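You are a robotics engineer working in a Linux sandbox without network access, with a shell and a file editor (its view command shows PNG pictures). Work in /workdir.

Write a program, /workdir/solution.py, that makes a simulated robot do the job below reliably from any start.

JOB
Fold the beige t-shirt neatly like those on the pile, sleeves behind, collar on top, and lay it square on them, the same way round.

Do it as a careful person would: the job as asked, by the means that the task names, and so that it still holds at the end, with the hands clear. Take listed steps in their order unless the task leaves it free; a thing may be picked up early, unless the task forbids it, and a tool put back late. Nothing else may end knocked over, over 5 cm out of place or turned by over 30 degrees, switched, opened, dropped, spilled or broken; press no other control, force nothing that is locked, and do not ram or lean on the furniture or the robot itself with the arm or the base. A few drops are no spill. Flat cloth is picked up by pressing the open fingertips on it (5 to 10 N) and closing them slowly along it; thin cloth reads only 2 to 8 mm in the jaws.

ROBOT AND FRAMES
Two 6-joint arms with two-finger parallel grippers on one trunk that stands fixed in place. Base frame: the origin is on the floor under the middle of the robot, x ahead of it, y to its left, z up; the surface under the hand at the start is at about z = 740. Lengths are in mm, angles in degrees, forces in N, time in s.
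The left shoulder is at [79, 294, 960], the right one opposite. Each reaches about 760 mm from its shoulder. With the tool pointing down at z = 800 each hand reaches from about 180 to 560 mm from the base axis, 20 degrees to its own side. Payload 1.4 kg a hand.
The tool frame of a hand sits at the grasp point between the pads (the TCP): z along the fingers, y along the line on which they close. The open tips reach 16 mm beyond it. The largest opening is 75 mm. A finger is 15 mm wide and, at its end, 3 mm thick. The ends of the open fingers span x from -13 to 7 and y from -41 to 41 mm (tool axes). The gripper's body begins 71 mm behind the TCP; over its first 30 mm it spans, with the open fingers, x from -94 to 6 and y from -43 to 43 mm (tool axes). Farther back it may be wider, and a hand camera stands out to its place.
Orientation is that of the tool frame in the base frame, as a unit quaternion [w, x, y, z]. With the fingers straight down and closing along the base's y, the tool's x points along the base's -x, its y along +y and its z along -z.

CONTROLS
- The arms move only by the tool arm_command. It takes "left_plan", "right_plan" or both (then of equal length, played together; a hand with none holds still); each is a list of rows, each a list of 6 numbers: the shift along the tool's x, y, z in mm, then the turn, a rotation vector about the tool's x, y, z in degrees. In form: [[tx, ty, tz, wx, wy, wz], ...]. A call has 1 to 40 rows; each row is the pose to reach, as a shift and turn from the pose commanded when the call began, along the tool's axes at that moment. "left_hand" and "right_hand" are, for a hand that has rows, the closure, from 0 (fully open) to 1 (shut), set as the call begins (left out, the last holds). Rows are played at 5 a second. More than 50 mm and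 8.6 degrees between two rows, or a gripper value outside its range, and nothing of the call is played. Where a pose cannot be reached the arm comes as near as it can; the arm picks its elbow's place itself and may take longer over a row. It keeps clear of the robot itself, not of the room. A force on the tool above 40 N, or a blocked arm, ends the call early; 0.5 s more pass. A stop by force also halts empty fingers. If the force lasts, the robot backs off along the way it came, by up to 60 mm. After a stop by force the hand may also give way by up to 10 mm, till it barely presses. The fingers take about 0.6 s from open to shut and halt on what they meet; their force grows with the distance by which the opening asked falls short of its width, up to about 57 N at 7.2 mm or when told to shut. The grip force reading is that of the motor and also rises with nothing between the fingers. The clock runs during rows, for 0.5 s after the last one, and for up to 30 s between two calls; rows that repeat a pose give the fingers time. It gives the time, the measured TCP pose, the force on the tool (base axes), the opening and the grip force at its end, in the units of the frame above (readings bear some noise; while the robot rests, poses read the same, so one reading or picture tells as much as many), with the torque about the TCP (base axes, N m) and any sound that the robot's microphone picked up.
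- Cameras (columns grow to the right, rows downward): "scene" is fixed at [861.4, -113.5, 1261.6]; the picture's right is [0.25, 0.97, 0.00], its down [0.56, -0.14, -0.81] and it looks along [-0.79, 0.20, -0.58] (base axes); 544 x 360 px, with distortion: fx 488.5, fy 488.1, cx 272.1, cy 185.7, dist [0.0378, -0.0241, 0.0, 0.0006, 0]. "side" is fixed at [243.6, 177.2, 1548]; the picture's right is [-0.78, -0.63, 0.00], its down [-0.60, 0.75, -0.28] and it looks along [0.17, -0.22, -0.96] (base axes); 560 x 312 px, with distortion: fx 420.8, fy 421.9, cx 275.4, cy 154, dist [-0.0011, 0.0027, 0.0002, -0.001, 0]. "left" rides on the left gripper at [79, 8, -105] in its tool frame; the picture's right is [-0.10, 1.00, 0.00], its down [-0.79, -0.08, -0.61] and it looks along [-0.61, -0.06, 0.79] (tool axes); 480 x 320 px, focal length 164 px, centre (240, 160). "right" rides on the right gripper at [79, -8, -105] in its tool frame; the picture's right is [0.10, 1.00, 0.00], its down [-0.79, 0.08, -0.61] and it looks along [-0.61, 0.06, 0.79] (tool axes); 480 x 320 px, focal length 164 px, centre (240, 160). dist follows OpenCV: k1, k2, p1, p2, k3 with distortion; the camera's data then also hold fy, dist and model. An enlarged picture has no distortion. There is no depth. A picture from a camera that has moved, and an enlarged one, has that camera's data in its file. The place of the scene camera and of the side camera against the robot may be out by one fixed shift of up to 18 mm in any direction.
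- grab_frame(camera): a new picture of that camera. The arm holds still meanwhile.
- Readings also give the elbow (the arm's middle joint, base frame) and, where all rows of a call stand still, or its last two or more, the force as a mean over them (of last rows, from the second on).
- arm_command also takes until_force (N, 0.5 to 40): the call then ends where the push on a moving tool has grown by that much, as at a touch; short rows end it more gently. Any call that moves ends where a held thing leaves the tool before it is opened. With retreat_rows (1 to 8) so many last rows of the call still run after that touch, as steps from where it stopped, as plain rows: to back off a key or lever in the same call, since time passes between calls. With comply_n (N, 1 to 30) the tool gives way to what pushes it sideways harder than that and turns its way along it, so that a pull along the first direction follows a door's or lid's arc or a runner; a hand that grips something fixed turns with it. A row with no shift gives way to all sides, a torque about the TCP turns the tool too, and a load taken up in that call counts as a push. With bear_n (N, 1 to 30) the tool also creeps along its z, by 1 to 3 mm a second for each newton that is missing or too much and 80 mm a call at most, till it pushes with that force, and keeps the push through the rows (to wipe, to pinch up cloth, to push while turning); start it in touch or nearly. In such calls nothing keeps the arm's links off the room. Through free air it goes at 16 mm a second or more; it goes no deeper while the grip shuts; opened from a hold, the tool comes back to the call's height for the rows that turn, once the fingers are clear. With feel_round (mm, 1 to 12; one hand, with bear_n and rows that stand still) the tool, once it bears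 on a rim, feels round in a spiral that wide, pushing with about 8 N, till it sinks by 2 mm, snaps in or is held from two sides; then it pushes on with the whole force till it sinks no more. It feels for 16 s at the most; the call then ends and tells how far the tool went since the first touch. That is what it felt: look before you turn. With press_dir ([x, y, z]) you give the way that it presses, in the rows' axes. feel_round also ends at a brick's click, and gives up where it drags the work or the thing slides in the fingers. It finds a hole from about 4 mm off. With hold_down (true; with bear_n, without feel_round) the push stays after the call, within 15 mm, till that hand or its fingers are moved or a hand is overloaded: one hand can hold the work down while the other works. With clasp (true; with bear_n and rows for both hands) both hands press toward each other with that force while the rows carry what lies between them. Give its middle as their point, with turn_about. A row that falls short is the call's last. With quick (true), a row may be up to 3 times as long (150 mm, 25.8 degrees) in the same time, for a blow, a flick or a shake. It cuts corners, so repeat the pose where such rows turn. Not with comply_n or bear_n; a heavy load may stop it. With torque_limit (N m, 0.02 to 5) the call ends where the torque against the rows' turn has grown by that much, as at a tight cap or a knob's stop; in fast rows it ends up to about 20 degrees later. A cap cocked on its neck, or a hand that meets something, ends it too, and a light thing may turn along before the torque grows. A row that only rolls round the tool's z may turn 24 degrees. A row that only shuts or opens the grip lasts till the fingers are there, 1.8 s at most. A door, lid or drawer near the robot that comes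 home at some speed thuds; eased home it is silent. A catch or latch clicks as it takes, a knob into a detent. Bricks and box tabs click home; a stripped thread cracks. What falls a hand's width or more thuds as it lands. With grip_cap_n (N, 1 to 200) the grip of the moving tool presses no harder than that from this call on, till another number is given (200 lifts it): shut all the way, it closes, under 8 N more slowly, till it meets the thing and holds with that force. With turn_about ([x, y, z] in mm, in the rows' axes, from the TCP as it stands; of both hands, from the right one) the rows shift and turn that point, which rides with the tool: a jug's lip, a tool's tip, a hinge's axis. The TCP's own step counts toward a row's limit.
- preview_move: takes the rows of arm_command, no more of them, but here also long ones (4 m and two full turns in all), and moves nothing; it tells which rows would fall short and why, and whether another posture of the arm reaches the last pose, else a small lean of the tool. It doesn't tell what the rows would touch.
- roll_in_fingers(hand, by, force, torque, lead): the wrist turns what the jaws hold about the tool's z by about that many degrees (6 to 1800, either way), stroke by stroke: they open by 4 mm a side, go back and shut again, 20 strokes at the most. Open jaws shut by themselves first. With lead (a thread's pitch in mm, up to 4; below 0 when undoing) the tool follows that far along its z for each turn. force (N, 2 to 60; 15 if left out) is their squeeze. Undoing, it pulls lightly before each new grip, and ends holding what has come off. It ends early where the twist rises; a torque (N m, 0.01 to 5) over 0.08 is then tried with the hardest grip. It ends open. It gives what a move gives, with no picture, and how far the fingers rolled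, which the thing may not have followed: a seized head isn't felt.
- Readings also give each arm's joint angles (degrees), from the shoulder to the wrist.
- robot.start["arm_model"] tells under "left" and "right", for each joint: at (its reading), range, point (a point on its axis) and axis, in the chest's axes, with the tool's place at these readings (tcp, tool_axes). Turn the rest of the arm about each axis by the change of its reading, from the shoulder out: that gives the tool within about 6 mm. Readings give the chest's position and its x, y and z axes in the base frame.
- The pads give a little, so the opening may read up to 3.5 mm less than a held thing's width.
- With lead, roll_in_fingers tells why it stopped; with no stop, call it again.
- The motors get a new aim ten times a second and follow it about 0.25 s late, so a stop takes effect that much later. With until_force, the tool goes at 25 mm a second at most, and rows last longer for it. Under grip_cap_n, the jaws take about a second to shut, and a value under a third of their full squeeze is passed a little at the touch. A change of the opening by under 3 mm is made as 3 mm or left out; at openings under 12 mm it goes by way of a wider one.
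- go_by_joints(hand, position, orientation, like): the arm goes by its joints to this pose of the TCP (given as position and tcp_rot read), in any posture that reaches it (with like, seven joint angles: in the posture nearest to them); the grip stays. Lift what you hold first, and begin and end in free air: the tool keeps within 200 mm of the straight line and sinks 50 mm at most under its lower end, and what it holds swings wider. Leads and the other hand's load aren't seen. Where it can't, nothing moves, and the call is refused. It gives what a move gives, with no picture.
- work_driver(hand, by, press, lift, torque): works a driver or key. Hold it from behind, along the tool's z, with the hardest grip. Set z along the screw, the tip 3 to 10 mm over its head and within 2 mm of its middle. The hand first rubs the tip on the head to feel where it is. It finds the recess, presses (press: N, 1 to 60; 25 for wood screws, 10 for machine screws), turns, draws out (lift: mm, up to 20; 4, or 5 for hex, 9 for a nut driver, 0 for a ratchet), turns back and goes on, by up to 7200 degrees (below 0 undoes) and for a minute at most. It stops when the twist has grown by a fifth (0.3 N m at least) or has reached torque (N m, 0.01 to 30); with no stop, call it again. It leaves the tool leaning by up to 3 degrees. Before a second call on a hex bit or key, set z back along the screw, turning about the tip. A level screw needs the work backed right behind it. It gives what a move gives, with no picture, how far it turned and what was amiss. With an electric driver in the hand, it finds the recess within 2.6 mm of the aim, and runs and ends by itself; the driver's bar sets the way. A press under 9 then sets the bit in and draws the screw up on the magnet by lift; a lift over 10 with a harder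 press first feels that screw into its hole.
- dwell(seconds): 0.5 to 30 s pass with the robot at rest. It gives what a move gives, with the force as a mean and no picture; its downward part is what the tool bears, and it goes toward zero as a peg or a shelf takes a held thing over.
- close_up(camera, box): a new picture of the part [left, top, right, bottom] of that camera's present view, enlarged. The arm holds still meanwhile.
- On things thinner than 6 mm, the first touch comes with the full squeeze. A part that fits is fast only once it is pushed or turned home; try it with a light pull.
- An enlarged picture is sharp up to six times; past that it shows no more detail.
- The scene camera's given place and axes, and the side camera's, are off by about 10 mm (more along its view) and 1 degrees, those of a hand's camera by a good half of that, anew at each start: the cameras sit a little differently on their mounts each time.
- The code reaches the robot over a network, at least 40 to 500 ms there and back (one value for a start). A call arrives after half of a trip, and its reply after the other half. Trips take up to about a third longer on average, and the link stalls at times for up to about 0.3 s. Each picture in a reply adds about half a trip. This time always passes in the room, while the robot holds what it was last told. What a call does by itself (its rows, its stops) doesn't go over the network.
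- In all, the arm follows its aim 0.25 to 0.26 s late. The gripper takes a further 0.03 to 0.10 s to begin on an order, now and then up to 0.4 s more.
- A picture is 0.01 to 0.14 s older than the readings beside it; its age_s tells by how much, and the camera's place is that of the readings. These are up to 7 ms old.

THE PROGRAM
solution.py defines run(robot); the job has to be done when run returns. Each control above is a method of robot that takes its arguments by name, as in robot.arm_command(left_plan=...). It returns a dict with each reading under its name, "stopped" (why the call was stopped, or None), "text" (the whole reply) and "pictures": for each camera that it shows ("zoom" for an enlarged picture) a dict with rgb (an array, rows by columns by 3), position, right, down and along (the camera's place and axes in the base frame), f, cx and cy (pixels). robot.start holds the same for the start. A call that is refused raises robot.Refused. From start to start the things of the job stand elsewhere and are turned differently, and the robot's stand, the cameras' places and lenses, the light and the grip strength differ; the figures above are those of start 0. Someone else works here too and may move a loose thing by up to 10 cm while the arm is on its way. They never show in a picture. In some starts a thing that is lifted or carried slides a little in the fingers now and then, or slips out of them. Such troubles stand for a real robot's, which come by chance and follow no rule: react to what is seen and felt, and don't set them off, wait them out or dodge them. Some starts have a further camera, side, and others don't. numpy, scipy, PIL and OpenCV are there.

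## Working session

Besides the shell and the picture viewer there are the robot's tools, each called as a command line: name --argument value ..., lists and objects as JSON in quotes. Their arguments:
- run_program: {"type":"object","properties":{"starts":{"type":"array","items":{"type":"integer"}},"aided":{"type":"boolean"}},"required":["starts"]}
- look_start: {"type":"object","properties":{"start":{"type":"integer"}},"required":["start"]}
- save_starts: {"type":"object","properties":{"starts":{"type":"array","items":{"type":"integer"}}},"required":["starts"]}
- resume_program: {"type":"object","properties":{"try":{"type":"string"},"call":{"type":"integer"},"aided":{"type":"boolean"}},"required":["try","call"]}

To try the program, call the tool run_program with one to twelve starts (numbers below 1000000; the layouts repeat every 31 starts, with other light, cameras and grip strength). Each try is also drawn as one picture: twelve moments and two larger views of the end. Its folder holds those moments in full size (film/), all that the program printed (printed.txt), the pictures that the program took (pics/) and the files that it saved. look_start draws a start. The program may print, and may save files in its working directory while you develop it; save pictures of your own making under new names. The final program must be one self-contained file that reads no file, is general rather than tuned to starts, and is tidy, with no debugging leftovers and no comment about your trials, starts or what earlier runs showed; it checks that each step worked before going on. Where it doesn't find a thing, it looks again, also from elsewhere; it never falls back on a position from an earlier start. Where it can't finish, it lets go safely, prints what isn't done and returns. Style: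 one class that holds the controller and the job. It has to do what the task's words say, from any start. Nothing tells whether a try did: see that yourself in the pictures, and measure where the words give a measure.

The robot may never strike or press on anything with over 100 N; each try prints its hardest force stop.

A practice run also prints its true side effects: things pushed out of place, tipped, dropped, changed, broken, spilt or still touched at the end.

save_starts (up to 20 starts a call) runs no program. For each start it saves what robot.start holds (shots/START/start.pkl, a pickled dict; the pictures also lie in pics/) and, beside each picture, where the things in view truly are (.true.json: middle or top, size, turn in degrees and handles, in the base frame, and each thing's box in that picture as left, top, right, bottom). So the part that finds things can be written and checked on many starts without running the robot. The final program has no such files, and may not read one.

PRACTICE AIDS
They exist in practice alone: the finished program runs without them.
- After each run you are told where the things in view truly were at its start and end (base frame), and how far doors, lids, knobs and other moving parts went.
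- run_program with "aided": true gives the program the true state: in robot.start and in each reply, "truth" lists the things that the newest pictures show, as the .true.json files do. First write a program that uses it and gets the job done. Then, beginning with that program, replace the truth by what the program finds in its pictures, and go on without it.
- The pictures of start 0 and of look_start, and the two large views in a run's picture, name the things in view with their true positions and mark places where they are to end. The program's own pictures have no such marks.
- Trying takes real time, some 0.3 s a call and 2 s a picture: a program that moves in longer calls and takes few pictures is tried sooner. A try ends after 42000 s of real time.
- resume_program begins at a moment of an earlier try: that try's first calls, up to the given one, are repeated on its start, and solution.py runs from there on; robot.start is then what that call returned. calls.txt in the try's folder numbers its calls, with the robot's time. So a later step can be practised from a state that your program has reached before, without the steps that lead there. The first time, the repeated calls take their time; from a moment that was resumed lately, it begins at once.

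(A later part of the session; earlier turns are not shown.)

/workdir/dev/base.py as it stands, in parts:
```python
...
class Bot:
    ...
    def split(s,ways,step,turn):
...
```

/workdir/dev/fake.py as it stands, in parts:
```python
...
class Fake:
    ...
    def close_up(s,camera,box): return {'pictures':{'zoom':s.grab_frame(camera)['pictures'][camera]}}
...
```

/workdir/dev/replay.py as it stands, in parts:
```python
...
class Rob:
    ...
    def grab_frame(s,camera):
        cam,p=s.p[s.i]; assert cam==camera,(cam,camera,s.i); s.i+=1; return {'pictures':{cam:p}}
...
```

```bash
cd /workdir; sed -n 330,600p solution.py; cat dev/last.py
```

```text
        """A view: a new picture of a hand's camera, with the motor pose from which it was taken."""
        picture = self.robot.grab_frame(camera=hand)["pictures"][hand]
        position, rows = self.camera_of(picture)
        offset, mount_rows = self.stated_mount[hand]
        axes = Rotation.from_matrix(rows.T @ mount_rows).as_matrix()
        return dict(picture, hand=hand, pose=(position - axes @ offset, axes), opening=self.opening(hand))

    def look(self, hand, poses):
        views = []
        for pose in poses:
            self.go({hand: pose}, opening=OPEN)
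            views.append(self.snap(hand))
        return views

    def viewpoint(self, hand, target, yaw, distance):
        """A pose within reach from which the camera has the target in the clear part of its picture."""
        upright = tool(yaw)
        sight = upright @ unit(np.array([-0.25, 0, 1]))
        ideal = target - distance * sight
        for share in np.arange(0, 0.7, 0.02):
            camera = ideal + (self.base[hand] - ideal) * [share, share, 0]
            axes = turn(np.degrees(np.cross(sight, unit(target - camera)))) @ upright
            pose = camera - axes @ self.mount[hand][0], axes
            if self.reaches(hand, pose):
                break
        return pose

    def camera(self, view):
        """The camera's true place and axes for a view."""
        tip, axes = self.actual(view["hand"], view["pose"])
        offset, rows = self.mount[view["hand"]]
        return tip + axes @ offset, rows @ axes.T

    def sample(self, view, image, grid):
        """The values of an image that belongs to a view, at a grid of base-frame points."""
        position, rows = self.camera(view)
        spots = np.float32(self.pixels(view, (grid - position) @ rows.T) - 0.5)
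        return cv2.remap(image, spots, None, cv2.INTER_LINEAR)

    def clear_of_gripper(self, view):
        """The part of a picture that the gripper does not hide."""
        offset, rows = self.mount[view["hand"]]
        tips = FINGER_POINTS * [1, (view["opening"] + 3) / (OPEN + 3), 1] - TIP
        a, b = self.pixels(view, (tips - offset) @ rows.T)
        grid = np.dstack(np.meshgrid(*map(np.arange, view["rgb"].shape[1::-1]))) - (a + b) / 2
        along = unit(rows[:2, 1])
        aside, below = np.abs(grid @ along) - np.linalg.norm(b - a) / 2, grid @ [-along[1], along[0]]
        return (below < -6) | ((aside < -9) & (below < 45)) | (aside > 1.25 * below + 12)

    def clear_of_pile(self, view):
        """The part of a picture that the pile, once it is found, does not take up."""
        clear = np.ones(view["rgb"].shape[:2], np.uint8)
        if self.pile is not None:
            position, rows = self.camera(view)
            box = np.array([place(self.pile, u, v, height) for u in np.linspace(192, 436, 6)
                            for v in np.linspace(-104, 104, 6) for height in (0, PILE_TOP + 4)])
            box = (box - position) @ rows.T
            box = box[box[:, 2] > 20]
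            if len(box) > 2:
                cv2.fillConvexPoly(clear, cv2.convexHull(np.int32(self.pixels(view, box))), 0)
        return clear

    def learn_colours(self, view):
        """Splits the bright part of a view of shirt and table into its two tints."""
        shades, usable = self.shades(view["rgb"]), self.clear_of_gripper(view)
        usable[:, :70] = usable[:, -70:] = False
        shades = shades[:, usable & (shades[1] > 0.4 * np.percentile(shades[1][usable], 90))]
        tint = shades[0]
        split = np.percentile(tint, [10, 90]).mean()
        for _ in range(8):
            split = 0.5 * np.median(tint[tint < split]) + 0.5 * np.median(tint[tint >= split])
        self.colours[view["hand"]] = split, *np.median(shades[1:, tint < split], axis=1)

    def labels(self, view):
        """Per pixel: CLOTH (with its print), WOOD or 0 for neither."""
        if "labels" not in view:
            split, bright, cloth_red, cloth_yellow = self.colours[view["hand"]]
            tint, light, red, yellow = self.shades(view["rgb"])
            red, yellow, square = red - cloth_red, yellow - cloth_yellow, np.ones((3, 3), np.uint8)
            printed = np.uint8((red > 0.17) & (yellow < 0.25 * red) & (light > 0.2 * bright))
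            printed = cv2.dilate(cv2.morphologyEx(printed, cv2.MORPH_OPEN, square), square, iterations=2)
            cloth = cv2.morphologyEx((tint < split) & (light > 0.42 * bright) | printed, cv2.MORPH_OPEN, square) > 0
            wood = (tint >= split) & (light > 0.2 * bright) & ~cloth
            view["labels"] = (CLOTH * cloth + WOOD * wood) * self.clear_of_gripper(view) * self.clear_of_pile(view)
        return view["labels"]

    def edge_rays(self, view):
        """Rays, in the camera's axes, to places where cloth borders on wood."""
        if "rays" not in view:
            labels, found = np.pad(self.labels(view), 4), []
            for dy, dx in ((0, 1), (1, 0), (0, -1), (-1, 0)):
                ahead = {count: np.roll(labels, (-count * dy, -count * dx), (0, 1)) for count in (-3, 1, 2, 4)}
                y, x = np.nonzero((labels == CLOTH) & (ahead[1] != CLOTH) & (ahead[2] == WOOD)
                                  & (ahead[4] == WOOD) & (ahead[-3] == CLOTH))
                found.append(np.c_[x + dx / 2, y + dy / 2] - 3.5)
            spots = np.vstack(found)[::2]
            view["rays"] = np.c_[(spots - [view["cx"], view["cy"]]) / view["f"], np.ones(len(spots))]
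        return view["rays"]

    def edge_points(self, view, height=2.0):
        """The cloth's edge on a level plane, and how many pixels a millimetre there is worth."""
        position, rows = self.camera(view)
        rays = self.edge_rays(view) @ rows
        rays /= np.linalg.norm(rays, axis=1, keepdims=True)
        slope = np.maximum(-rays[:, 2], 1e-3)
        distance = (position[2] - TABLE - height) / slope
        return position + rays * distance[:, None], view["f"] * np.sqrt(slope) / distance

    def top_view(self, views, frame, us, vs, height):
        """Cloth (above 0), wood (below 0) and unseen (0) on a grid; nearer and steeper views count more."""
        grid = level_grid(frame, us, vs, height)
        total, weights = np.zeros(grid.shape[:2]), np.full(grid.shape[:2], 1e-9)
        for view in views:
            position = self.camera(view)[0]
            seen = self.sample(view, np.float32(self.labels(view)), grid)
            distance = np.linalg.norm(grid - position, axis=2)
            weight = ((position[2] - TABLE - height) / distance) ** 4 * (300 / distance) ** 2
            total += seen * weight
            weights += np.abs(seen) * weight
        return total / weights

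    def cloth_patch(self, views, frame, us, vs, height):
        """The largest connected piece of cloth on a grid."""
        cloth = np.uint8(self.top_view(views, frame, us, vs, height) > 0)
        parts = cv2.connectedComponents(cv2.morphologyEx(cloth, cv2.MORPH_OPEN, np.ones((3, 3), np.uint8)))[1]
        return (parts == np.bincount(parts.ravel(), parts.ravel() > 0).argmax()) & (parts > 0)

    # Finding the shirt, and the errors of the arms and cameras against it

    def mount_change(self, view):
        """The camera's shift and turn on the hand that the two open fingertips in a view show, or None."""
        scale, corner = 4, np.array([150, 105])
        patch = cv2.resize(np.float32(view["rgb"][105:185, 150:330, 0]), None, fx=scale, fy=scale,
                           interpolation=cv2.INTER_CUBIC)
        dark, tips = np.percentile(patch, 5), []
        for index, half in enumerate(np.hsplit(patch, 2)):
            limit = dark + 0.4 * (np.percentile(half, 60) - dark)
            for _ in range(2):
                parts = cv2.connectedComponents(np.uint8(half < limit))[1]
                y, x = np.nonzero(parts == np.bincount(parts[-1], parts[-1] > 0).argmax())
                if y.min() < 4 * scale:
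                    return None
                top = y < y.min() + 2 * scale
                above = half[y.min() - 4 * scale:y.min() - 2 * scale, x[top].min():x[top].max() + 1]
                limit = (dark + np.median(above)) / 2
            tips.append(corner + (np.array([x[top].mean() + index * half.shape[1], y[top].mean()]) + 0.5) / scale)
        offset, rows = self.stated_mount[view["hand"]]

        def misfit(change):
            seen = self.pixels(view, (FINGER_POINTS - TIP - offset - change[:3]) @ turn(change[3:]) @ rows.T)
            return np.r_[(seen - tips).ravel() / 0.3, change[:3] / 7, change[3:] / 0.5]
        return least_squares(misfit, np.zeros(6)).x

    def learn_mount(self, hand, views):
        """Sets the camera's place on the hand to the one on which most views agree."""
        changes = np.array([change for change in map(self.mount_change, views) if change is not None] or [np.zeros(6)])
        alike = np.linalg.norm(changes[:, None] - changes, axis=2) < 2
        change = changes[alike[(alike.sum(1) - np.linalg.norm(changes, axis=1) / 20).argmax()]].mean(0)
        offset, rows = self.stated_mount[hand]
        self.mount[hand] = offset + change[:3], rows @ turn(change[3:]).T

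    def search(self, views, cuts, yaws, height=2.0, besides=None):
        """The shape with these cuts that best covers the cloth in the views, besides a known shape."""
        cell, size = 6.0, 110
        xs, ys = np.arange(-200, 1100, cell), np.arange(-1000, 900, cell)
        seen = np.float32(self.top_view(views, np.zeros(3), xs, ys, height))
        if besides is not None:
            seen[shape_gap(besides, mesh(xs, ys).reshape(-1, 2)).reshape(seen.shape) < 15] = 0
        grid = (mesh(np.arange(size), np.arange(size)).reshape(-1, 2) - size / 2) * cell
        middles = mesh(xs[:1 - size], ys[:1 - size]).reshape(-1, 2) + size / 2 * cell
        best_score, best = -np.inf, None
        for yaw in yaws:
            origin = -heading(yaw)[:2] * (max(cuts[-1], 0) + NECK) / 2
            gap = shape_gap(np.r_[origin, yaw, cuts], grid).reshape(size, size)
            score = cv2.matchTemplate(seen, np.float32((gap < 0) - 1.0 * ((gap > 0) & (gap < 40))), cv2.TM_CCORR)
            if score.max() > best_score:
                best_score, best = score.max(), np.r_[middles[score.argmax()] + origin, yaw, cuts]
        return best

    def fit_shape(self, views, guess, spread, heights, keep=None):
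        """Fits a shape that fills these heights to the cloth's edges; also gives how many points lie on it."""
        layers = [np.concatenate([self.edge_points(view, height)[0] for view in views]) for height in heights]
        worth = np.minimum(np.concatenate([self.edge_points(view, heights[-1])[1] for view in views]), 0.7)
        kept = np.abs(shape_gap(guess, layers[-1])) < 70
        if keep is not None:
            kept &= keep(*local(guess, layers[-1]).T)

        def misfit(shape):
            return np.min([shape_gap(shape, points[kept]) for points in layers], axis=0) * worth[kept]
        shape = robust_fit(misfit, guess, np.array(spread, float), (12, 8, 5, 3, 2, 2, 1.5, 1.5), guess)
        return shape, int((np.abs(misfit(shape)) < 1.5).sum())

    def fit_errors(self, views):
        """Fits the shirt's frame and both arms' errors to the outline in all views."""
        def adopt(values):
            self.shirt, self.error = np.r_[values[:3], UNFOLDED], dict(zip(HANDS, np.split(values[3:], 2)))

        def misfit(values):
            adopt(values)
            return np.concatenate([outline_gap(local(self.shirt, points)) * worth
                                   for points, worth in map(self.edge_points, views)])
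        start = np.r_[self.shirt[:3], self.error["right"], self.error["left"]]
        spread, expected = np.r_[200, 200, 50, ERROR_SPREAD, ERROR_SPREAD], start * (np.arange(len(start)) < 3)
        adopt(robust_fit(misfit, start, spread, (12, 8, 5, 3, 2, 1.5, 1, 1), expected))

    def agreement(self, view, slack=0.0):
        """The share of the cloth's edge near the shirt's outline that lies on it, give or take the slack."""
        points, worth = self.edge_points(view)
        gap = np.abs(shape_gap(self.shirt, points))
        return ((gap - slack) * worth < 2.5).sum() / max((gap < 30 + 4 * slack).sum(), 40)

    def look_over_shirt(self, hand, spots):
        views = self.look(hand, [self.over(hand, *spot) for spot in spots])
        self.park([hand])
        return views

    def find_shirt(self):
        """Finds the flat shirt, and learns from its outline where the hands and their cameras truly are."""
        for x, y in SHIRT_LOOKOUTS:
            self.error = {h: np.zeros(len(ERROR_SPREAD)) for h in HANDS}
            self.go({h: (np.array([x, SIDE[h] * y + 20, 980.0]), tool(10)) for h in HANDS}, opening=OPEN)
            views = [self.snap(h) for h in HANDS]
            for view in views:
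                self.learn_colours(view)
            self.shirt = self.search(views, UNFOLDED, range(-180, 180, 6))
            self.park()
            views = []
            for hand in HANDS:
                wide = self.look_over_shirt(hand, WIDE_VIEWS)
                self.learn_colours(wide[0])
                self.learn_mount(hand, wide)
                views += wide
            self.shirt = self.search(views, UNFOLDED, self.shirt[2] + np.arange(-12, 13, 3))
            self.fit_errors(views)
            for hand in HANDS:
                views += self.look_over_shirt(hand, NEAR_VIEWS)
                self.learn_mount(hand, [view for view in views if view["hand"] == hand])
            self.fit_errors(views)
            if np.percentile([self.agreement(view) for view in views], 15) > 0.7:
                return
        raise RuntimeError("no t-shirt was found lying flat on the table")

    # Looking at the work

    def view_pile(self, pile, height, yaws):
        target = place(pile, PILE_MIDDLE + 10, 0, height)
        return self.look("right", [self.viewpoint("right", target, pile[2] + yaw, 340) for yaw in yaws])

    def pattern(self, view, height, margin):
        """The pile's top as seen from straight above, in 2 mm cells, with its colours freed of the light."""
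        us, vs = np.arange(215 - margin, 385 + margin, 2.0), np.arange(-76 - margin, 76 + margin, 2.0)
        colours = self.sample(view, view["rgb"], level_grid(self.pile, us, vs, height))
        red, green, _ = cv2.split(np.log(np.float32(colours) + 8))
        return cv2.GaussianBlur(2 * red - 3 * green, (0, 0), 1.5)

    def find_pile(self):
        """Sets the pile's frame, the one that the folded shirt is to have on it, and notes how its top looks."""
        self.pile = None
        for spots in PILE_LOOKOUTS:
            views = self.look("right", [(np.array([x, y, 1000.0]), tool(yaw)) for x, y, yaw in spots])
            guess = self.search(views, FOLDED, range(-88, 90, 8), PILE_TOP - 6, self.shirt)
            views = self.view_pile(guess, PILE_TOP, (90, 0, -90))
            pile, count = self.fit_shape(views, guess, [30, 30, 10, 1, 1, 1, 1, 3], (10, PILE_TOP - 6))
            if count > 170:
                self.pile = np.r_[place(pile, (pile[BOTTOM] - FOLDED[-1]) / 2 + 18, 0)[:2], pile[2], FOLDED]
                self.pile_pattern = self.pattern(views[-1], PILE_TOP, 0)
                return
        raise RuntimeError("the pile of folded shirts was not found")

    def locate(self, views, guess, keep):
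        """Moves and turns a shape to where most of the cloth's edge lies on the kept part of its outline."""
# last.py run starts out : the program's last picture of each start, cropped about the pile
import sys,glob,cv2,numpy as np
run,starts=int(sys.argv[1]),sys.argv[2].split(','); ims=[]
for k in starts:
    f=sorted(glob.glob(f'/workdir/runs/{run:03d}_start{k}/pics/*_right.png'))[-1]; im=cv2.imread(f)
    im=np.rot90(im[0:150,165:315],-1); im=cv2.resize(np.ascontiguousarray(im),None,fx=1.75,fy=1.75,interpolation=cv2.INTER_CUBIC); cv2.putText(im,k,(2,14),0,.5,(0,255,255),1); ims.append(im)
while len(ims)%6: ims.append(ims[0]*0)
cv2.imwrite(f'/workdir/dev/{sys.argv[3]}.png',np.vstack([np.hstack(ims[i:i+6]) for i in range(0,len(ims),6)]))
```

```bash
cd /workdir; cp solution.py dev/sol_037.py; cat > dev/last.py <<'E'
# last.py run starts out : the program's last picture of each start, cropped about the pile
import sys,glob,cv2,numpy as np
run,starts=int(sys.argv[1]),sys.argv[2].split(','); ims=[]
for k in starts:
    f=sorted(glob.glob(f'/workdir/runs/{run:03d}_start{k}/pics/*_right.png'))[-1]; im=cv2.imread(f)
    im=np.rot90(im[0:150,165:315],1); im=cv2.resize(np.ascontiguousarray(im),None,fx=2.4,fy=2.4,interpolation=cv2.INTER_CUBIC); cv2.putText(im,k,(2,14),0,.5,(0,255,255),1); ims.append(im)
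while len(ims)%4: ims.append(ims[0]*0)
cv2.imwrite(f'/workdir/dev/{sys.argv[3]}.png',np.vstack([np.hstack(ims[i:i+4]) for i in range(0,len(ims),4)]))
E
python3 dev/last.py 37 112,113,114,115,116,117,118,119,120,121,122,123 a; ls runs/037_start113 runs/037_start113/film
```

```text
runs/037_start113:
calls.txt
film
film.png
pics
printed.txt
solution.py

runs/037_start113/film:
00_0s.png
01_16s.png
02_36s.png
03_56s.png
04_75s.png
05_97s.png
06_126s.png
07_150s.png
08_178s.png
09_212s.png
10_251s.png
11_288s.png
```

View /workdir/dev/a.png

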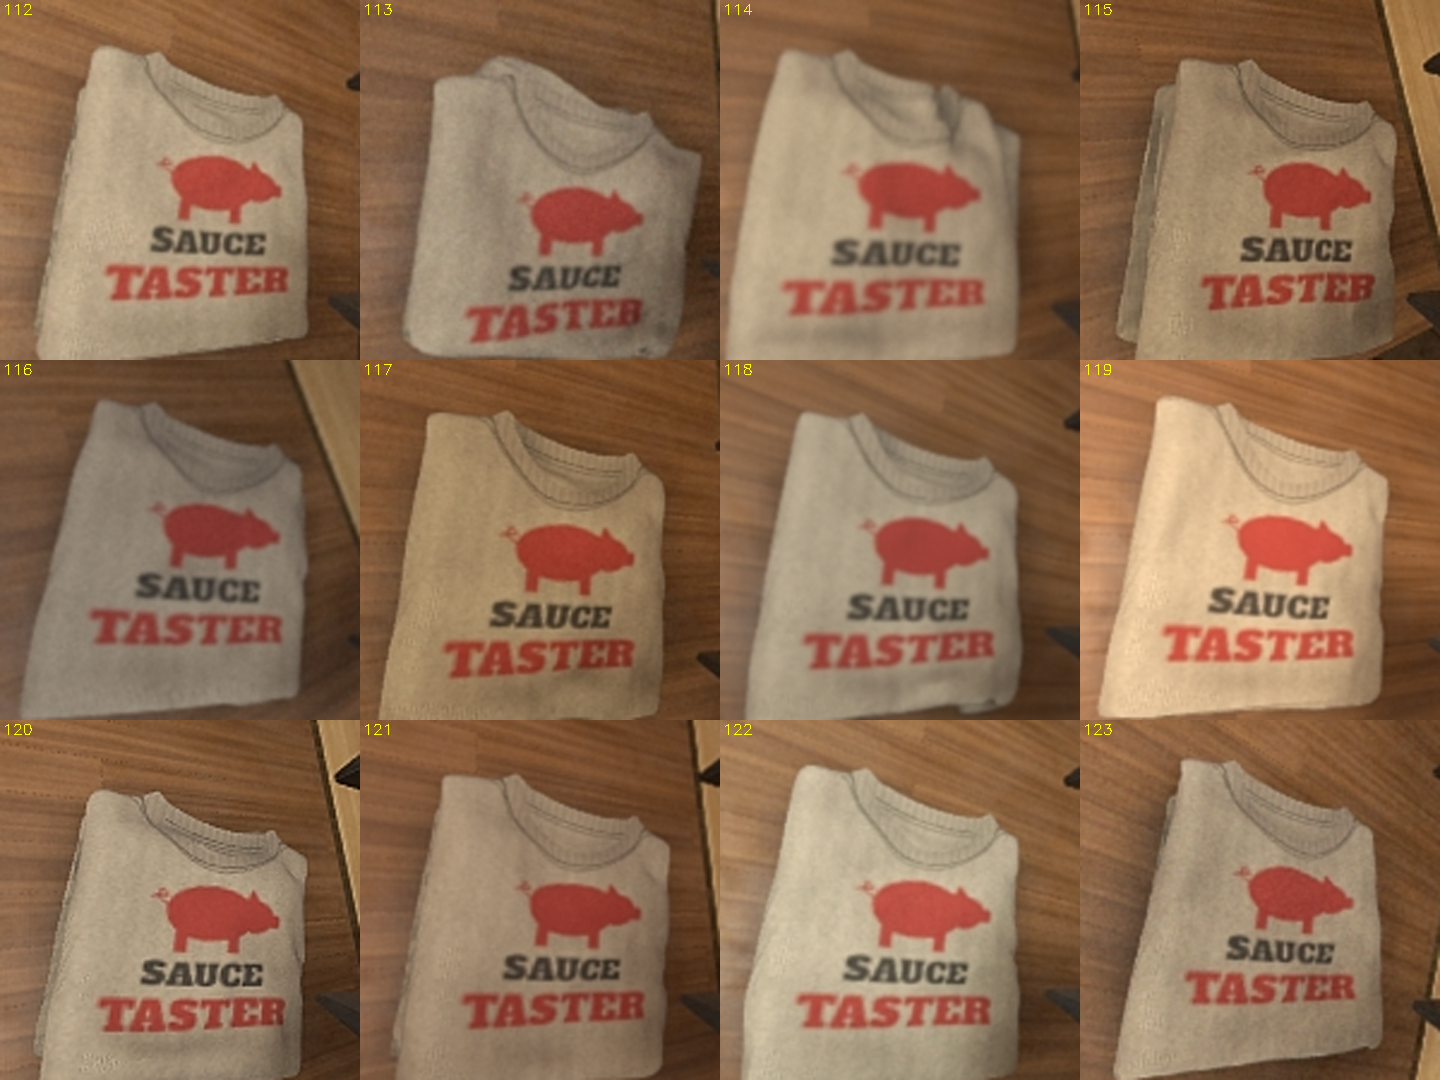

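```bash
cd /workdir; python3 - <<'E'
import glob,cv2,numpy as np
for k,out in (('113','a'),('114','b')):
    fs=sorted(glob.glob(f'runs/037_start{k}/pics/*.png')); fs=[f for f in fs if f.endswith('_right.png') or f.endswith('_left.png')]
    print(k,len(fs),[f.split('/')[-1][:-4] for f in fs[28:]])
    ims=[]
    for f in fs[-16:]:
        im=cv2.imread(f)[0:220,60:420]; cv2.putText(im,f.split('/')[-1],(2,14),0,.5,(0,255,255),1); ims.append(im)
    cv2.imwrite(f'dev/{out}.png',np.vstack([np.hstack(ims[i:i+4]) for i in range(0,16,4)]))
E
```

```text
113 50 ['074_right', '076_right', '079_right', '091_right', '092_left', '100_right', '101_left', '104_right', '105_left', '114_right', '118_left', '121_left', '134_left', '137_right', '141_right', '143_right', '146_right', '148_right', '150_right', '152_right', '163_right', '177_right']
114 50 ['073_right', '075_right', '078_right', '090_right', '091_left', '104_right', '105_left', '108_right', '109_left', '118_right', '122_left', '126_left', '138_left', '141_right', '145_right', '147_right', '150_right', '152_right', '154_right', '156_right', '167_right', '182_right']
```

View /workdir/dev/a.png

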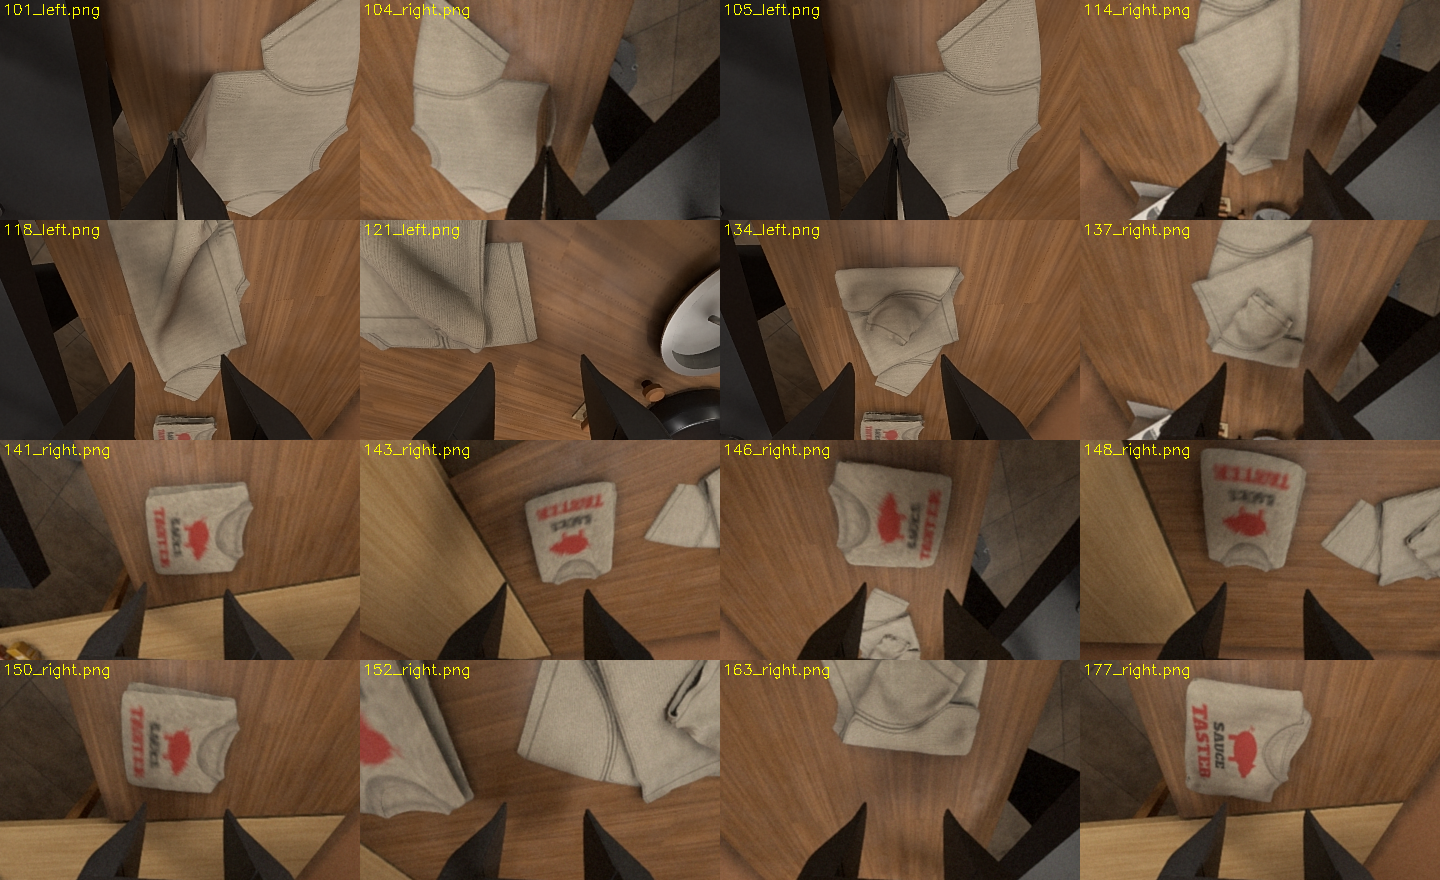

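View /workdir/dev/b.png

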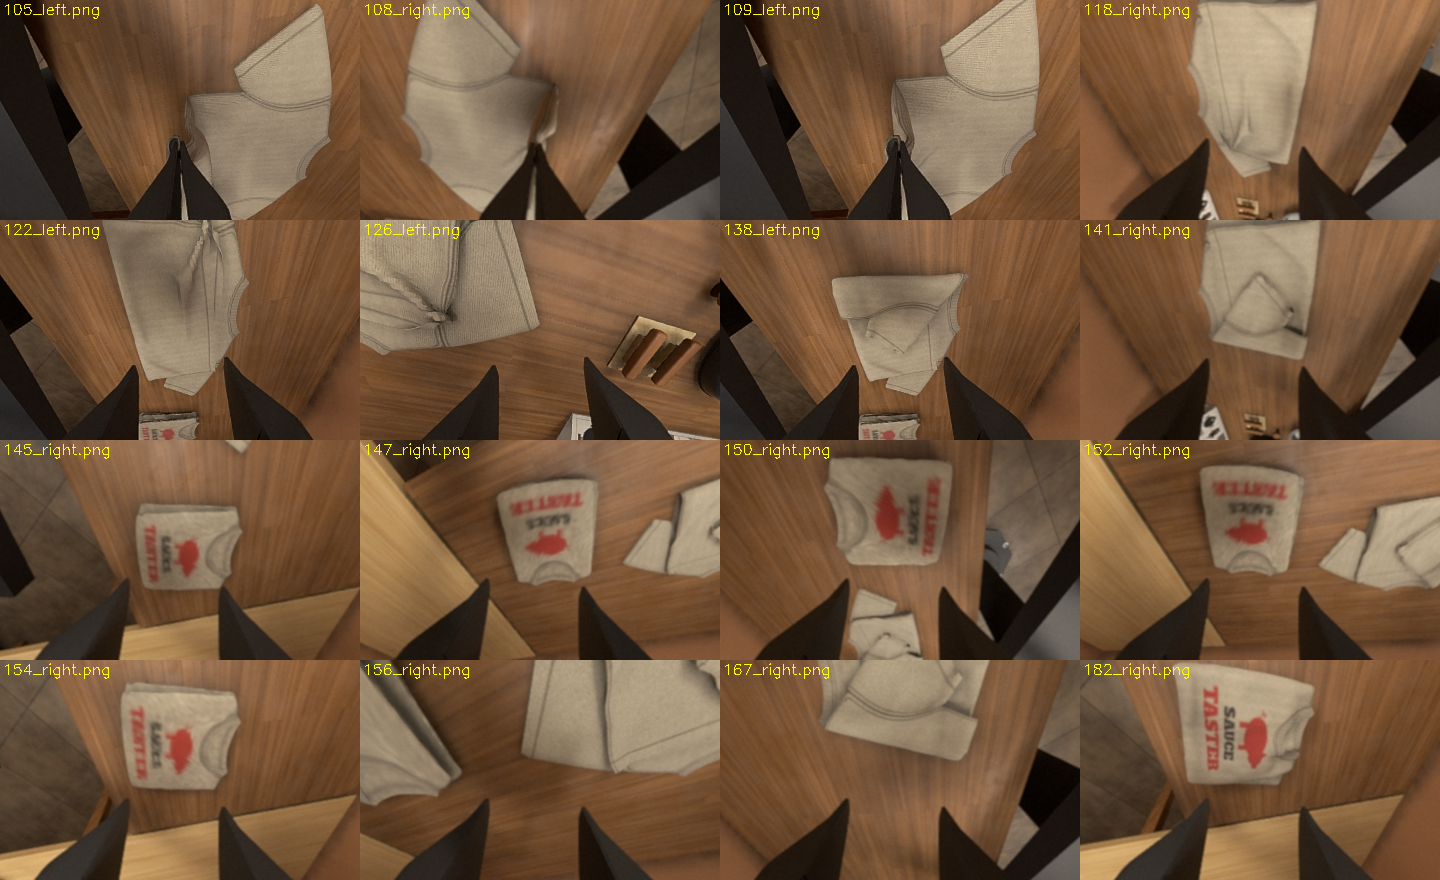

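```bash
cd /workdir; sed -n '92,118p' runs/037_start113/calls.txt | cut -c1-330; python3 - <<'E'
import glob,cv2,numpy as np
ims=[]
for k,names in (('113',['091_right','092_left','100_right','101_left','104_right','105_left','114_right','118_left']),):
    for n in names:
        im=cv2.imread(f'runs/037_start{k}/pics/{n}.png'); cv2.putText(im,n,(2,14),0,.5,(0,255,255),1); ims.append(im)
ims.append(cv2.resize(cv2.imread('runs/037_start113/film/06_126s.png'),(480,320)))
cv2.imwrite('dev/a.png',np.vstack([np.hstack(ims[i:i+3]) for i in range(0,9,3)]))
E
```

```text
92 156.3 s grab_frame
93 160.1 s arm_command
94 163.0 s arm_command
95 163.3 s grab_frame
96 166.2 s arm_command
97 168.4 s arm_command
98 168.8 s grab_frame
99 170.3 s arm_command
100 172.0 s arm_command
101 173.6 s arm_command
102 177.8 s arm_command
103 179.2 s arm_command
104 180.6 s arm_command
105 182.4 s arm_command
106 188.2 s arm_command
107 190.1 s arm_command
108 190.4 s grab_frame
109 193.2 s arm_command
110 196.8 s arm_command
111 197.1 s grab_frame
112 201.0 s arm_command
113 204.4 s arm_command
114 204.8 s grab_frame
115 208.1 s arm_command
116 208.4 s grab_frame
117 212.4 s arm_command
118 212.7 s grab_frame
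```

View /workdir/dev/a.png

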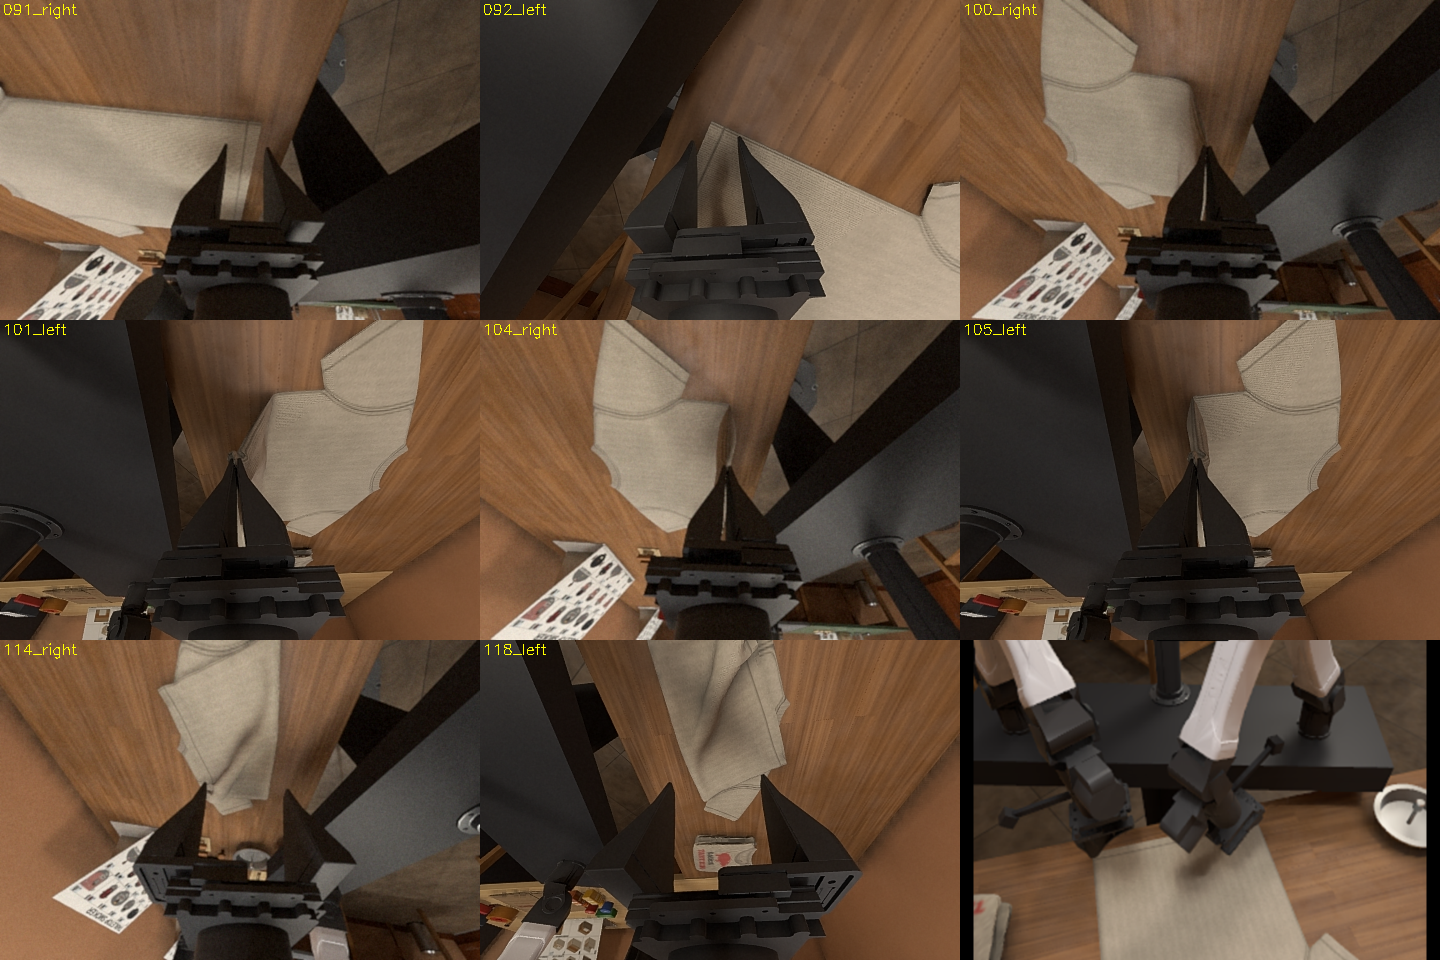

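```bash
cd /workdir; sed -n '60,93p' runs/037_start113/calls.txt | tr '\n' ';'; echo; cat dev/res.py; cat dev/rv.sh; cat dev/replay.py; sed -n 1,47p dev/hooks.py; cat dev/mk.sh
```

```text
60 109.6 s grab_frame;61 113.0 s arm_command;62 113.3 s grab_frame;63 116.7 s arm_command;64 119.3 s arm_command;65 119.6 s preview_move;66 119.9 s preview_move;67 120.2 s preview_move;68 120.6 s preview_move;69 123.8 s arm_command;70 124.1 s preview_move;71 126.3 s arm_command;72 126.6 s grab_frame;73 127.1 s grab_frame;74 129.1 s arm_command;75 131.3 s arm_command;76 133.2 s arm_command;77 133.5 s preview_move;78 133.8 s preview_move;79 136.8 s arm_command;80 137.1 s grab_frame;81 137.6 s grab_frame;82 140.7 s arm_command;83 141.0 s grab_frame;84 141.4 s grab_frame;85 144.9 s arm_command;86 146.4 s arm_command;87 148.0 s arm_command;88 149.7 s arm_command;89 151.1 s arm_command;90 154.0 s arm_command;91 156.0 s arm_command;92 156.3 s grab_frame;93 160.1 s arm_command;
# res.py run start mark : prints the call number and writes dev/st.py with the controller's state
import sys,pickle,base64,re,zlib
run,k,tag=int(sys.argv[1]),sys.argv[2],sys.argv[3]; d=f'/workdir/runs/{run:03d}_start{k}/'
m=pickle.load(open(d+'state.pkl','rb'))[0][tag]; n=m['n']
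calls=[l.split() for l in open(d+'calls.txt')]; real=[c for c in calls if c[-1]!='preview_move']; print('call',real[n-1])
open('/workdir/dev/st.py','w').write(f'''import base64,zlib
def restore(robot):
    b=Dev.__new__(Dev); b.__dict__.update(pickle.loads(zlib.decompress(base64.b64decode({base64.b64encode(zlib.compress(pickle.dumps(m)))!r})))); b.robot=robot; b.reading=robot.start
    b.base={{h:np.array([60.,SIDE[h]*300.,960.]) for h in HANDS}}; b.pile_pattern=getattr(b,'pile_top',None) if getattr(b,'pile_pattern',None) is None else b.pile_pattern; return b
''')
# rv.sh "args" : builds a filmed flip with these arguments
cd /workdir; cat > dev/r1.py <<F
def run(robot):
    b=restore(robot); b.note('VARIANT',"$1"); F=Film(b); flip(b,b.find_left_edge(),F,$1)
    pats(b); F.done(); b.park(['left']); verdict(b)
F
cat dev/st.py dev/film.py dev/r1.py > dev/e24.py; sh dev/mk.sh e24
# offline replay of the looking steps from a run's saved pictures
import sys,os,glob,json,pickle,importlib.util; import numpy as np,cv2
np.set_printoptions(precision=1,suppress=True,linewidth=200)
def load(path='/workdir/solution.py'):
    os.makedirs('/tmp/fake',exist_ok=True); os.chdir('/tmp/fake')
    sp=importlib.util.spec_from_file_location('sol',path); S=importlib.util.module_from_spec(sp); sp.loader.exec_module(S); return S
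def pics(d):
    out=[]
    for f in sorted(glob.glob(d+'/pics/*.png')):
        n,cam=os.path.basename(f)[:-4].split('_')[:2]
        if cam in('left','right') and int(n)>0: p=json.load(open(f[:-3]+'json')); p['rgb']=cv2.imread(f)[:,:,::-1].copy(); out.append((cam,p))
    return out
class Rob:
    class Refused(Exception): pass
    def __init__(s,d): s.p=pics(d); s.i=0
    def grab_frame(s,camera):
        cam,p=s.p[s.i]; assert cam==camera,(cam,camera,s.i); s.i+=1; return {'pictures':{cam:p}}
def make(S,d):
    b=S.ShirtFolder.__new__(S.ShirtFolder); b.robot=Rob(d); b.base={h:np.array([60.,S.SIDE[h]*300.,960.]) for h in S.HANDS}
    b.reading={h+'_grip_width':74.9 for h in S.HANDS}
    if os.path.exists(d+'/state.pkl'): b.stated_mount=pickle.load(open(d+'/state.pkl','rb'))[0]['start']['stated_mount']
    else:
        st=pickle.load(open(f"/workdir/shots/{d.split('start')[-1]}/start.pkl",'rb')); b=S.ShirtFolder(type('R',(),{'start':st})); b.robot=Rob(d)
    b.mount=dict(b.stated_mount); b.colours={}; b.shirt=b.pile=None; b.error={h:np.zeros(len(S.ERROR_SPREAD)) for h in S.HANDS}
    b.go=lambda *a,**k:True; b.note=lambda *a:None; b.grab=lambda h:b.robot.grab_frame(h)['pictures'][h]; b.seen=[]
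    snap=b.snap
    def s2(h): v=snap(h); b.seen.append(v); return v
    b.snap=s2; return b
def overlay(S,b,v):
    im=v['rgb'].copy(); px=(b.edge_rays(v)[:,:2]*v['f']+[240,160]).astype(int); im[px[:,1].clip(0,319),px[:,0].clip(0,479)]=(0,255,255)
    o=np.vstack([S.OUTLINE,S.OUTLINE[::-1]*[1,-1]]); o=np.vstack([np.linspace(a,c,12) for a,c in zip(o,o[1:])]); P=np.array([S.place(b.shirt,u,w,2) for u,w in o]); p,R=b.camera(v); q=b.pixels(v,(P-p)@R.T)
    for x,y in q:
        if 0<=x<480 and 0<=y<320: cv2.circle(im,(int(x),int(y)),1,(255,0,255),-1)
    return im
def calibrate(S,d):
    S.SHIRT_LOOKOUTS=S.SHIRT_LOOKOUTS[:1]; b=make(S,d)
    try: b.find_shirt(); b.ok=True
    except RuntimeError: b.ok=False
    return b

import pickle,time
np.set_printoptions(precision=1,suppress=True,linewidth=220,legacy='1.25')
LOG=open('log.txt','w')
class Dev(ShirtFolder):
    n=0; truth=None; npic=0; peeks=True
    def note(s,*a): print(f"[{s.n} t={s.reading['t']:.0f}]",*a,file=LOG,flush=True)
    def command(s,**k):
        super().command(**k); s.n+=1; r=s.reading
        ex=[l for l in r['text'].split('\n') if l and not l.startswith(('left_','right_','chest','t:','left joints allow','right joints allow','stops so far'))]
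        if ex or r['stopped']: s.note('   ..',r['stopped'],ex)
    def grab(s,cam):
        r=s.robot.grab_frame(camera=cam); s.n+=1
        if 'truth' in r and any(t['name']=='beige t-shirt' for t in r['truth']): s.truth=r['truth']
        P=[t['centre'][:2] for t in r.get('truth',[]) if t['name'].startswith('folded') and t['centre'][2]>765]
        if P and P!=getattr(s,'P',None): s.P=P; s.note('PILEAT',P)
        return r['pictures'][cam]
    def save(s,name,rgb):
        s.npic+=1; cv2.imwrite(f'd{s.npic:02d}_{name}.png',rgb[:,:,::-1])
    def peek(s,tag,hands):
        if s.peeks:
            for h in hands:
                if h in s.robot.start['pictures']: s.save(tag+'_'+h,s.grab(h)['rgb'])
    def tell(s,tag):
        if s.truth is None: return
        T=[t for t in s.truth if t['name']=='beige t-shirt'][0]; f=lambda p:local(s.shirt,np.array(p)).round().astype(int).tolist()
        s.note('TRUTH',tag,'hemR,hemL,cuffL,cuffR',[f(p) for p in T['own_corners']],'neck',f(T['neck']),'top',T['top_z']-TABLE)
        if tag=='final':
            P=max([t for t in s.truth if t['name'].startswith('folded')] or [None],key=lambda t:t and t['centre'][2])
            if P: s.note('ONPILE',[local(np.r_[P['centre'][:2],P['yaw']+90],np.array(p)).round().astype(int).tolist() for p in T['corners']+[T['neck']]],T['top_z']-782)
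    def mosaic(s,views,frame,us,vs,height=5):
        grid=place(frame,0,0,height)+np.dstack(np.meshgrid(us,vs,indexing='ij'))@turn(Z,frame[2]).T[:2]
        im=np.zeros(grid.shape,np.uint8); best=np.zeros(grid.shape[:2])
        for v in views:
            p,R=s.camera(v); sp=np.float32(s.pixels(v,(grid-p)@R.T)-.5)
            ok=cv2.remap(np.float32(s.clear_of_gripper(v)),sp[...,0],sp[...,1],cv2.INTER_LINEAR)>.99; d=np.linalg.norm(grid-p,axis=2); w=ok*((p[2]-TABLE)/d)**4/d**2
            c=cv2.remap(v['rgb'],sp[...,0],sp[...,1],cv2.INTER_CUBIC); im[w>best]=c[w>best]; best=np.maximum(w,best)
        if len(frame)>3:
            m=np.abs(shape_gap(frame,grid.reshape(-1,3)).reshape(im.shape[:2]))<.55; m&=(np.add.outer(np.arange(len(us)),np.arange(len(vs)))%8<3); im[m]=(0,255,0)
        return im
    def picture(s,tag,views):
        s.views[tag]=views; s.tell(tag)
        s.save('top_'+tag,s.mosaic(views,s.shirt,np.arange(480,max(-30,s.shirt[7]-50),-1),np.arange(290 if tag=='half' else 130,-290,-1),6 if s.shirt[7]<0 else 12))
    views={}; marks={}
    def state(s): return pickle.loads(pickle.dumps({k:getattr(s,k,None) for k in ('sent','error','stated_mount','mount','colours','shirt','pile','pile_pattern','n')}))
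    def mark(s,tag):
        s.marks[tag]=s.state(); s.note('MARK',tag); pickle.dump((s.marks,s.views),open('state.pkl','wb'))
cd /workdir && cat dev/core.py dev/job.py dev/sig.py dev/cal.py dev/hooks.py dev/$1.py > solution.py && python3 -c "import ast;ast.parse(open('solution.py').read())"
```

```bash
cd /workdir; cat > dev/hems.py <<'E'
# hems.py run starts out : the left camera's view of the shirt after the hem fold
import sys,glob,cv2,numpy as np,json
run,starts=int(sys.argv[1]),sys.argv[2].split(','); ims=[]
for k in starts:
    fs=[f for f in sorted(glob.glob(f'/workdir/runs/{run:03d}_start{k}/pics/*.png')) if f.endswith(('_right.png','_left.png'))]
    r,l=fs[-13:-11]
    a=np.rot90(cv2.imread(r)[0:190,150:330],-1); b=np.rot90(cv2.imread(l)[0:190,150:330],1)
    im=cv2.resize(np.hstack([b,a]),None,fx=1.35,fy=1.35,interpolation=cv2.INTER_CUBIC); cv2.putText(im,k,(2,14),0,.5,(0,255,255),1); ims.append(im)
while len(ims)%3: ims.append(ims[0]*0)
cv2.imwrite(f'/workdir/dev/{sys.argv[3]}.png',np.vstack([np.hstack(ims[i:i+3]) for i in range(0,len(ims),3)]))
E
python3 dev/hems.py 37 112,113,114,115,116,117,118,119,120,121,122,123 a
```

```text
(no output)
```

View /workdir/dev/a.png

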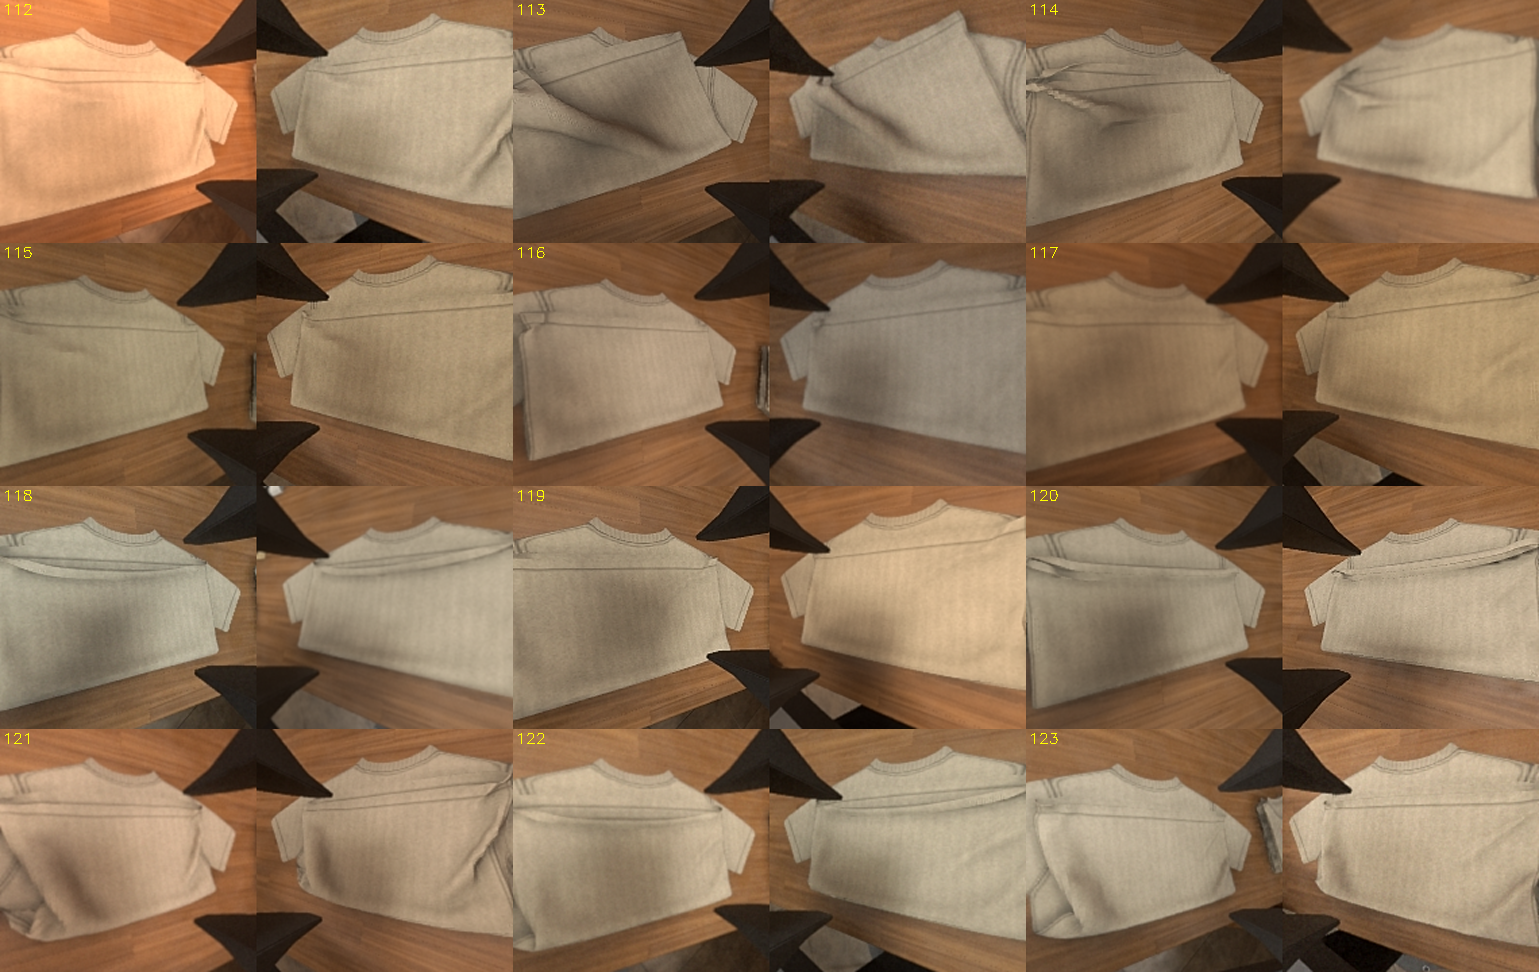

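```bash
cd /workdir; cat > solution.py <<'E'
import cv2, numpy as np
def run(robot):
    ims=[]
    for c in ('left','right'): ims.append(robot.grab_frame(camera=c)['pictures'][c]['rgb'])
    ims.append(cv2.resize(robot.close_up(camera='scene',box=[100,100,460,340])['pictures']['zoom']['rgb'],(480,320)))
    cv2.imwrite('look.png',np.hstack(ims)[:,:,::-1])
    print({k:v for k,v in robot.start.items() if 'position' in k or 'grip' in k or 'force' in k})
E
```

```text
(no output)
```

resume_program --try "037_start113" --call 88

```text
start 113: the program ran to its end; ended at 151 s after 3 calls; force stops 0; side effects: show tee is still touched; picture: runs/038_start113/film.png
truly, at the start (base frame, mm): beige t-shirt middle [459.0, 89.0, 742.0], its own corners (two of the hem, then the upper outer ends) [[279.0, -133.0, 742.0], [191.0, 188.0, 742.0], [503.0, 363.0, 743.0], [636.0, -124.0, 743.0]], the middle of its top edge [654.0, 142.0, 742.0], 100% lying open; folded beige t-shirt middle [496.0, -330.0, 771.0], turned -82.0 degrees; folded beige t-shirt middle [497.0, -322.0, 750.0], turned -85.0 degrees; side handle middle [409.0, 505.0, 762.0], turned -75.0 degrees; water pan middle [194.0, 493.0, 772.0], turned -75.0 degrees; lid knob middle [307.0, 535.0, 757.0], turned -75.0 degrees; handle rest middle [402.0, 530.0, 750.0], turned -75.0 degrees; side handle middle [396.0, 554.0, 762.0], turned -75.0 degrees
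truly, at the end (base frame, mm): beige t-shirt middle [404.0, 81.0, 749.0], its own corners (two of the hem, then the upper outer ends) [[543.0, -21.0, 761.0], [415.0, 256.0, 838.0], [374.0, 328.0, 742.0], [505.0, -156.0, 742.0]], the middle of its top edge [523.0, 110.0, 742.0], 61% lying open; folded beige t-shirt middle [497.0, -322.0, 750.0], turned -85.0 degrees; folded beige t-shirt middle [496.0, -330.0, 771.0], turned -82.0 degrees; handle rest middle [402.0, 530.0, 750.0], turned -75.0 degrees; lid knob middle [307.0, 535.0, 757.0], turned -75.0 degrees; water pan middle [194.0, 493.0, 772.0], turned -75.0 degrees
{'left_position': [440.1, 250.9, 851.2], 'left_ft_force': [-1.2, -0.6, -2.8], 'left_grip_width': 39.8, 'left_gripper_force': 0.0, 'right_position': [536.4, -45.5, 860.3], 'right_ft_force': [-6.5, -4.2, -3.0], 'right_grip_width': 39.6, 'right_gripper_force': 0.0, 'chest position': [-0.2, -0.1, 959.8]}
```

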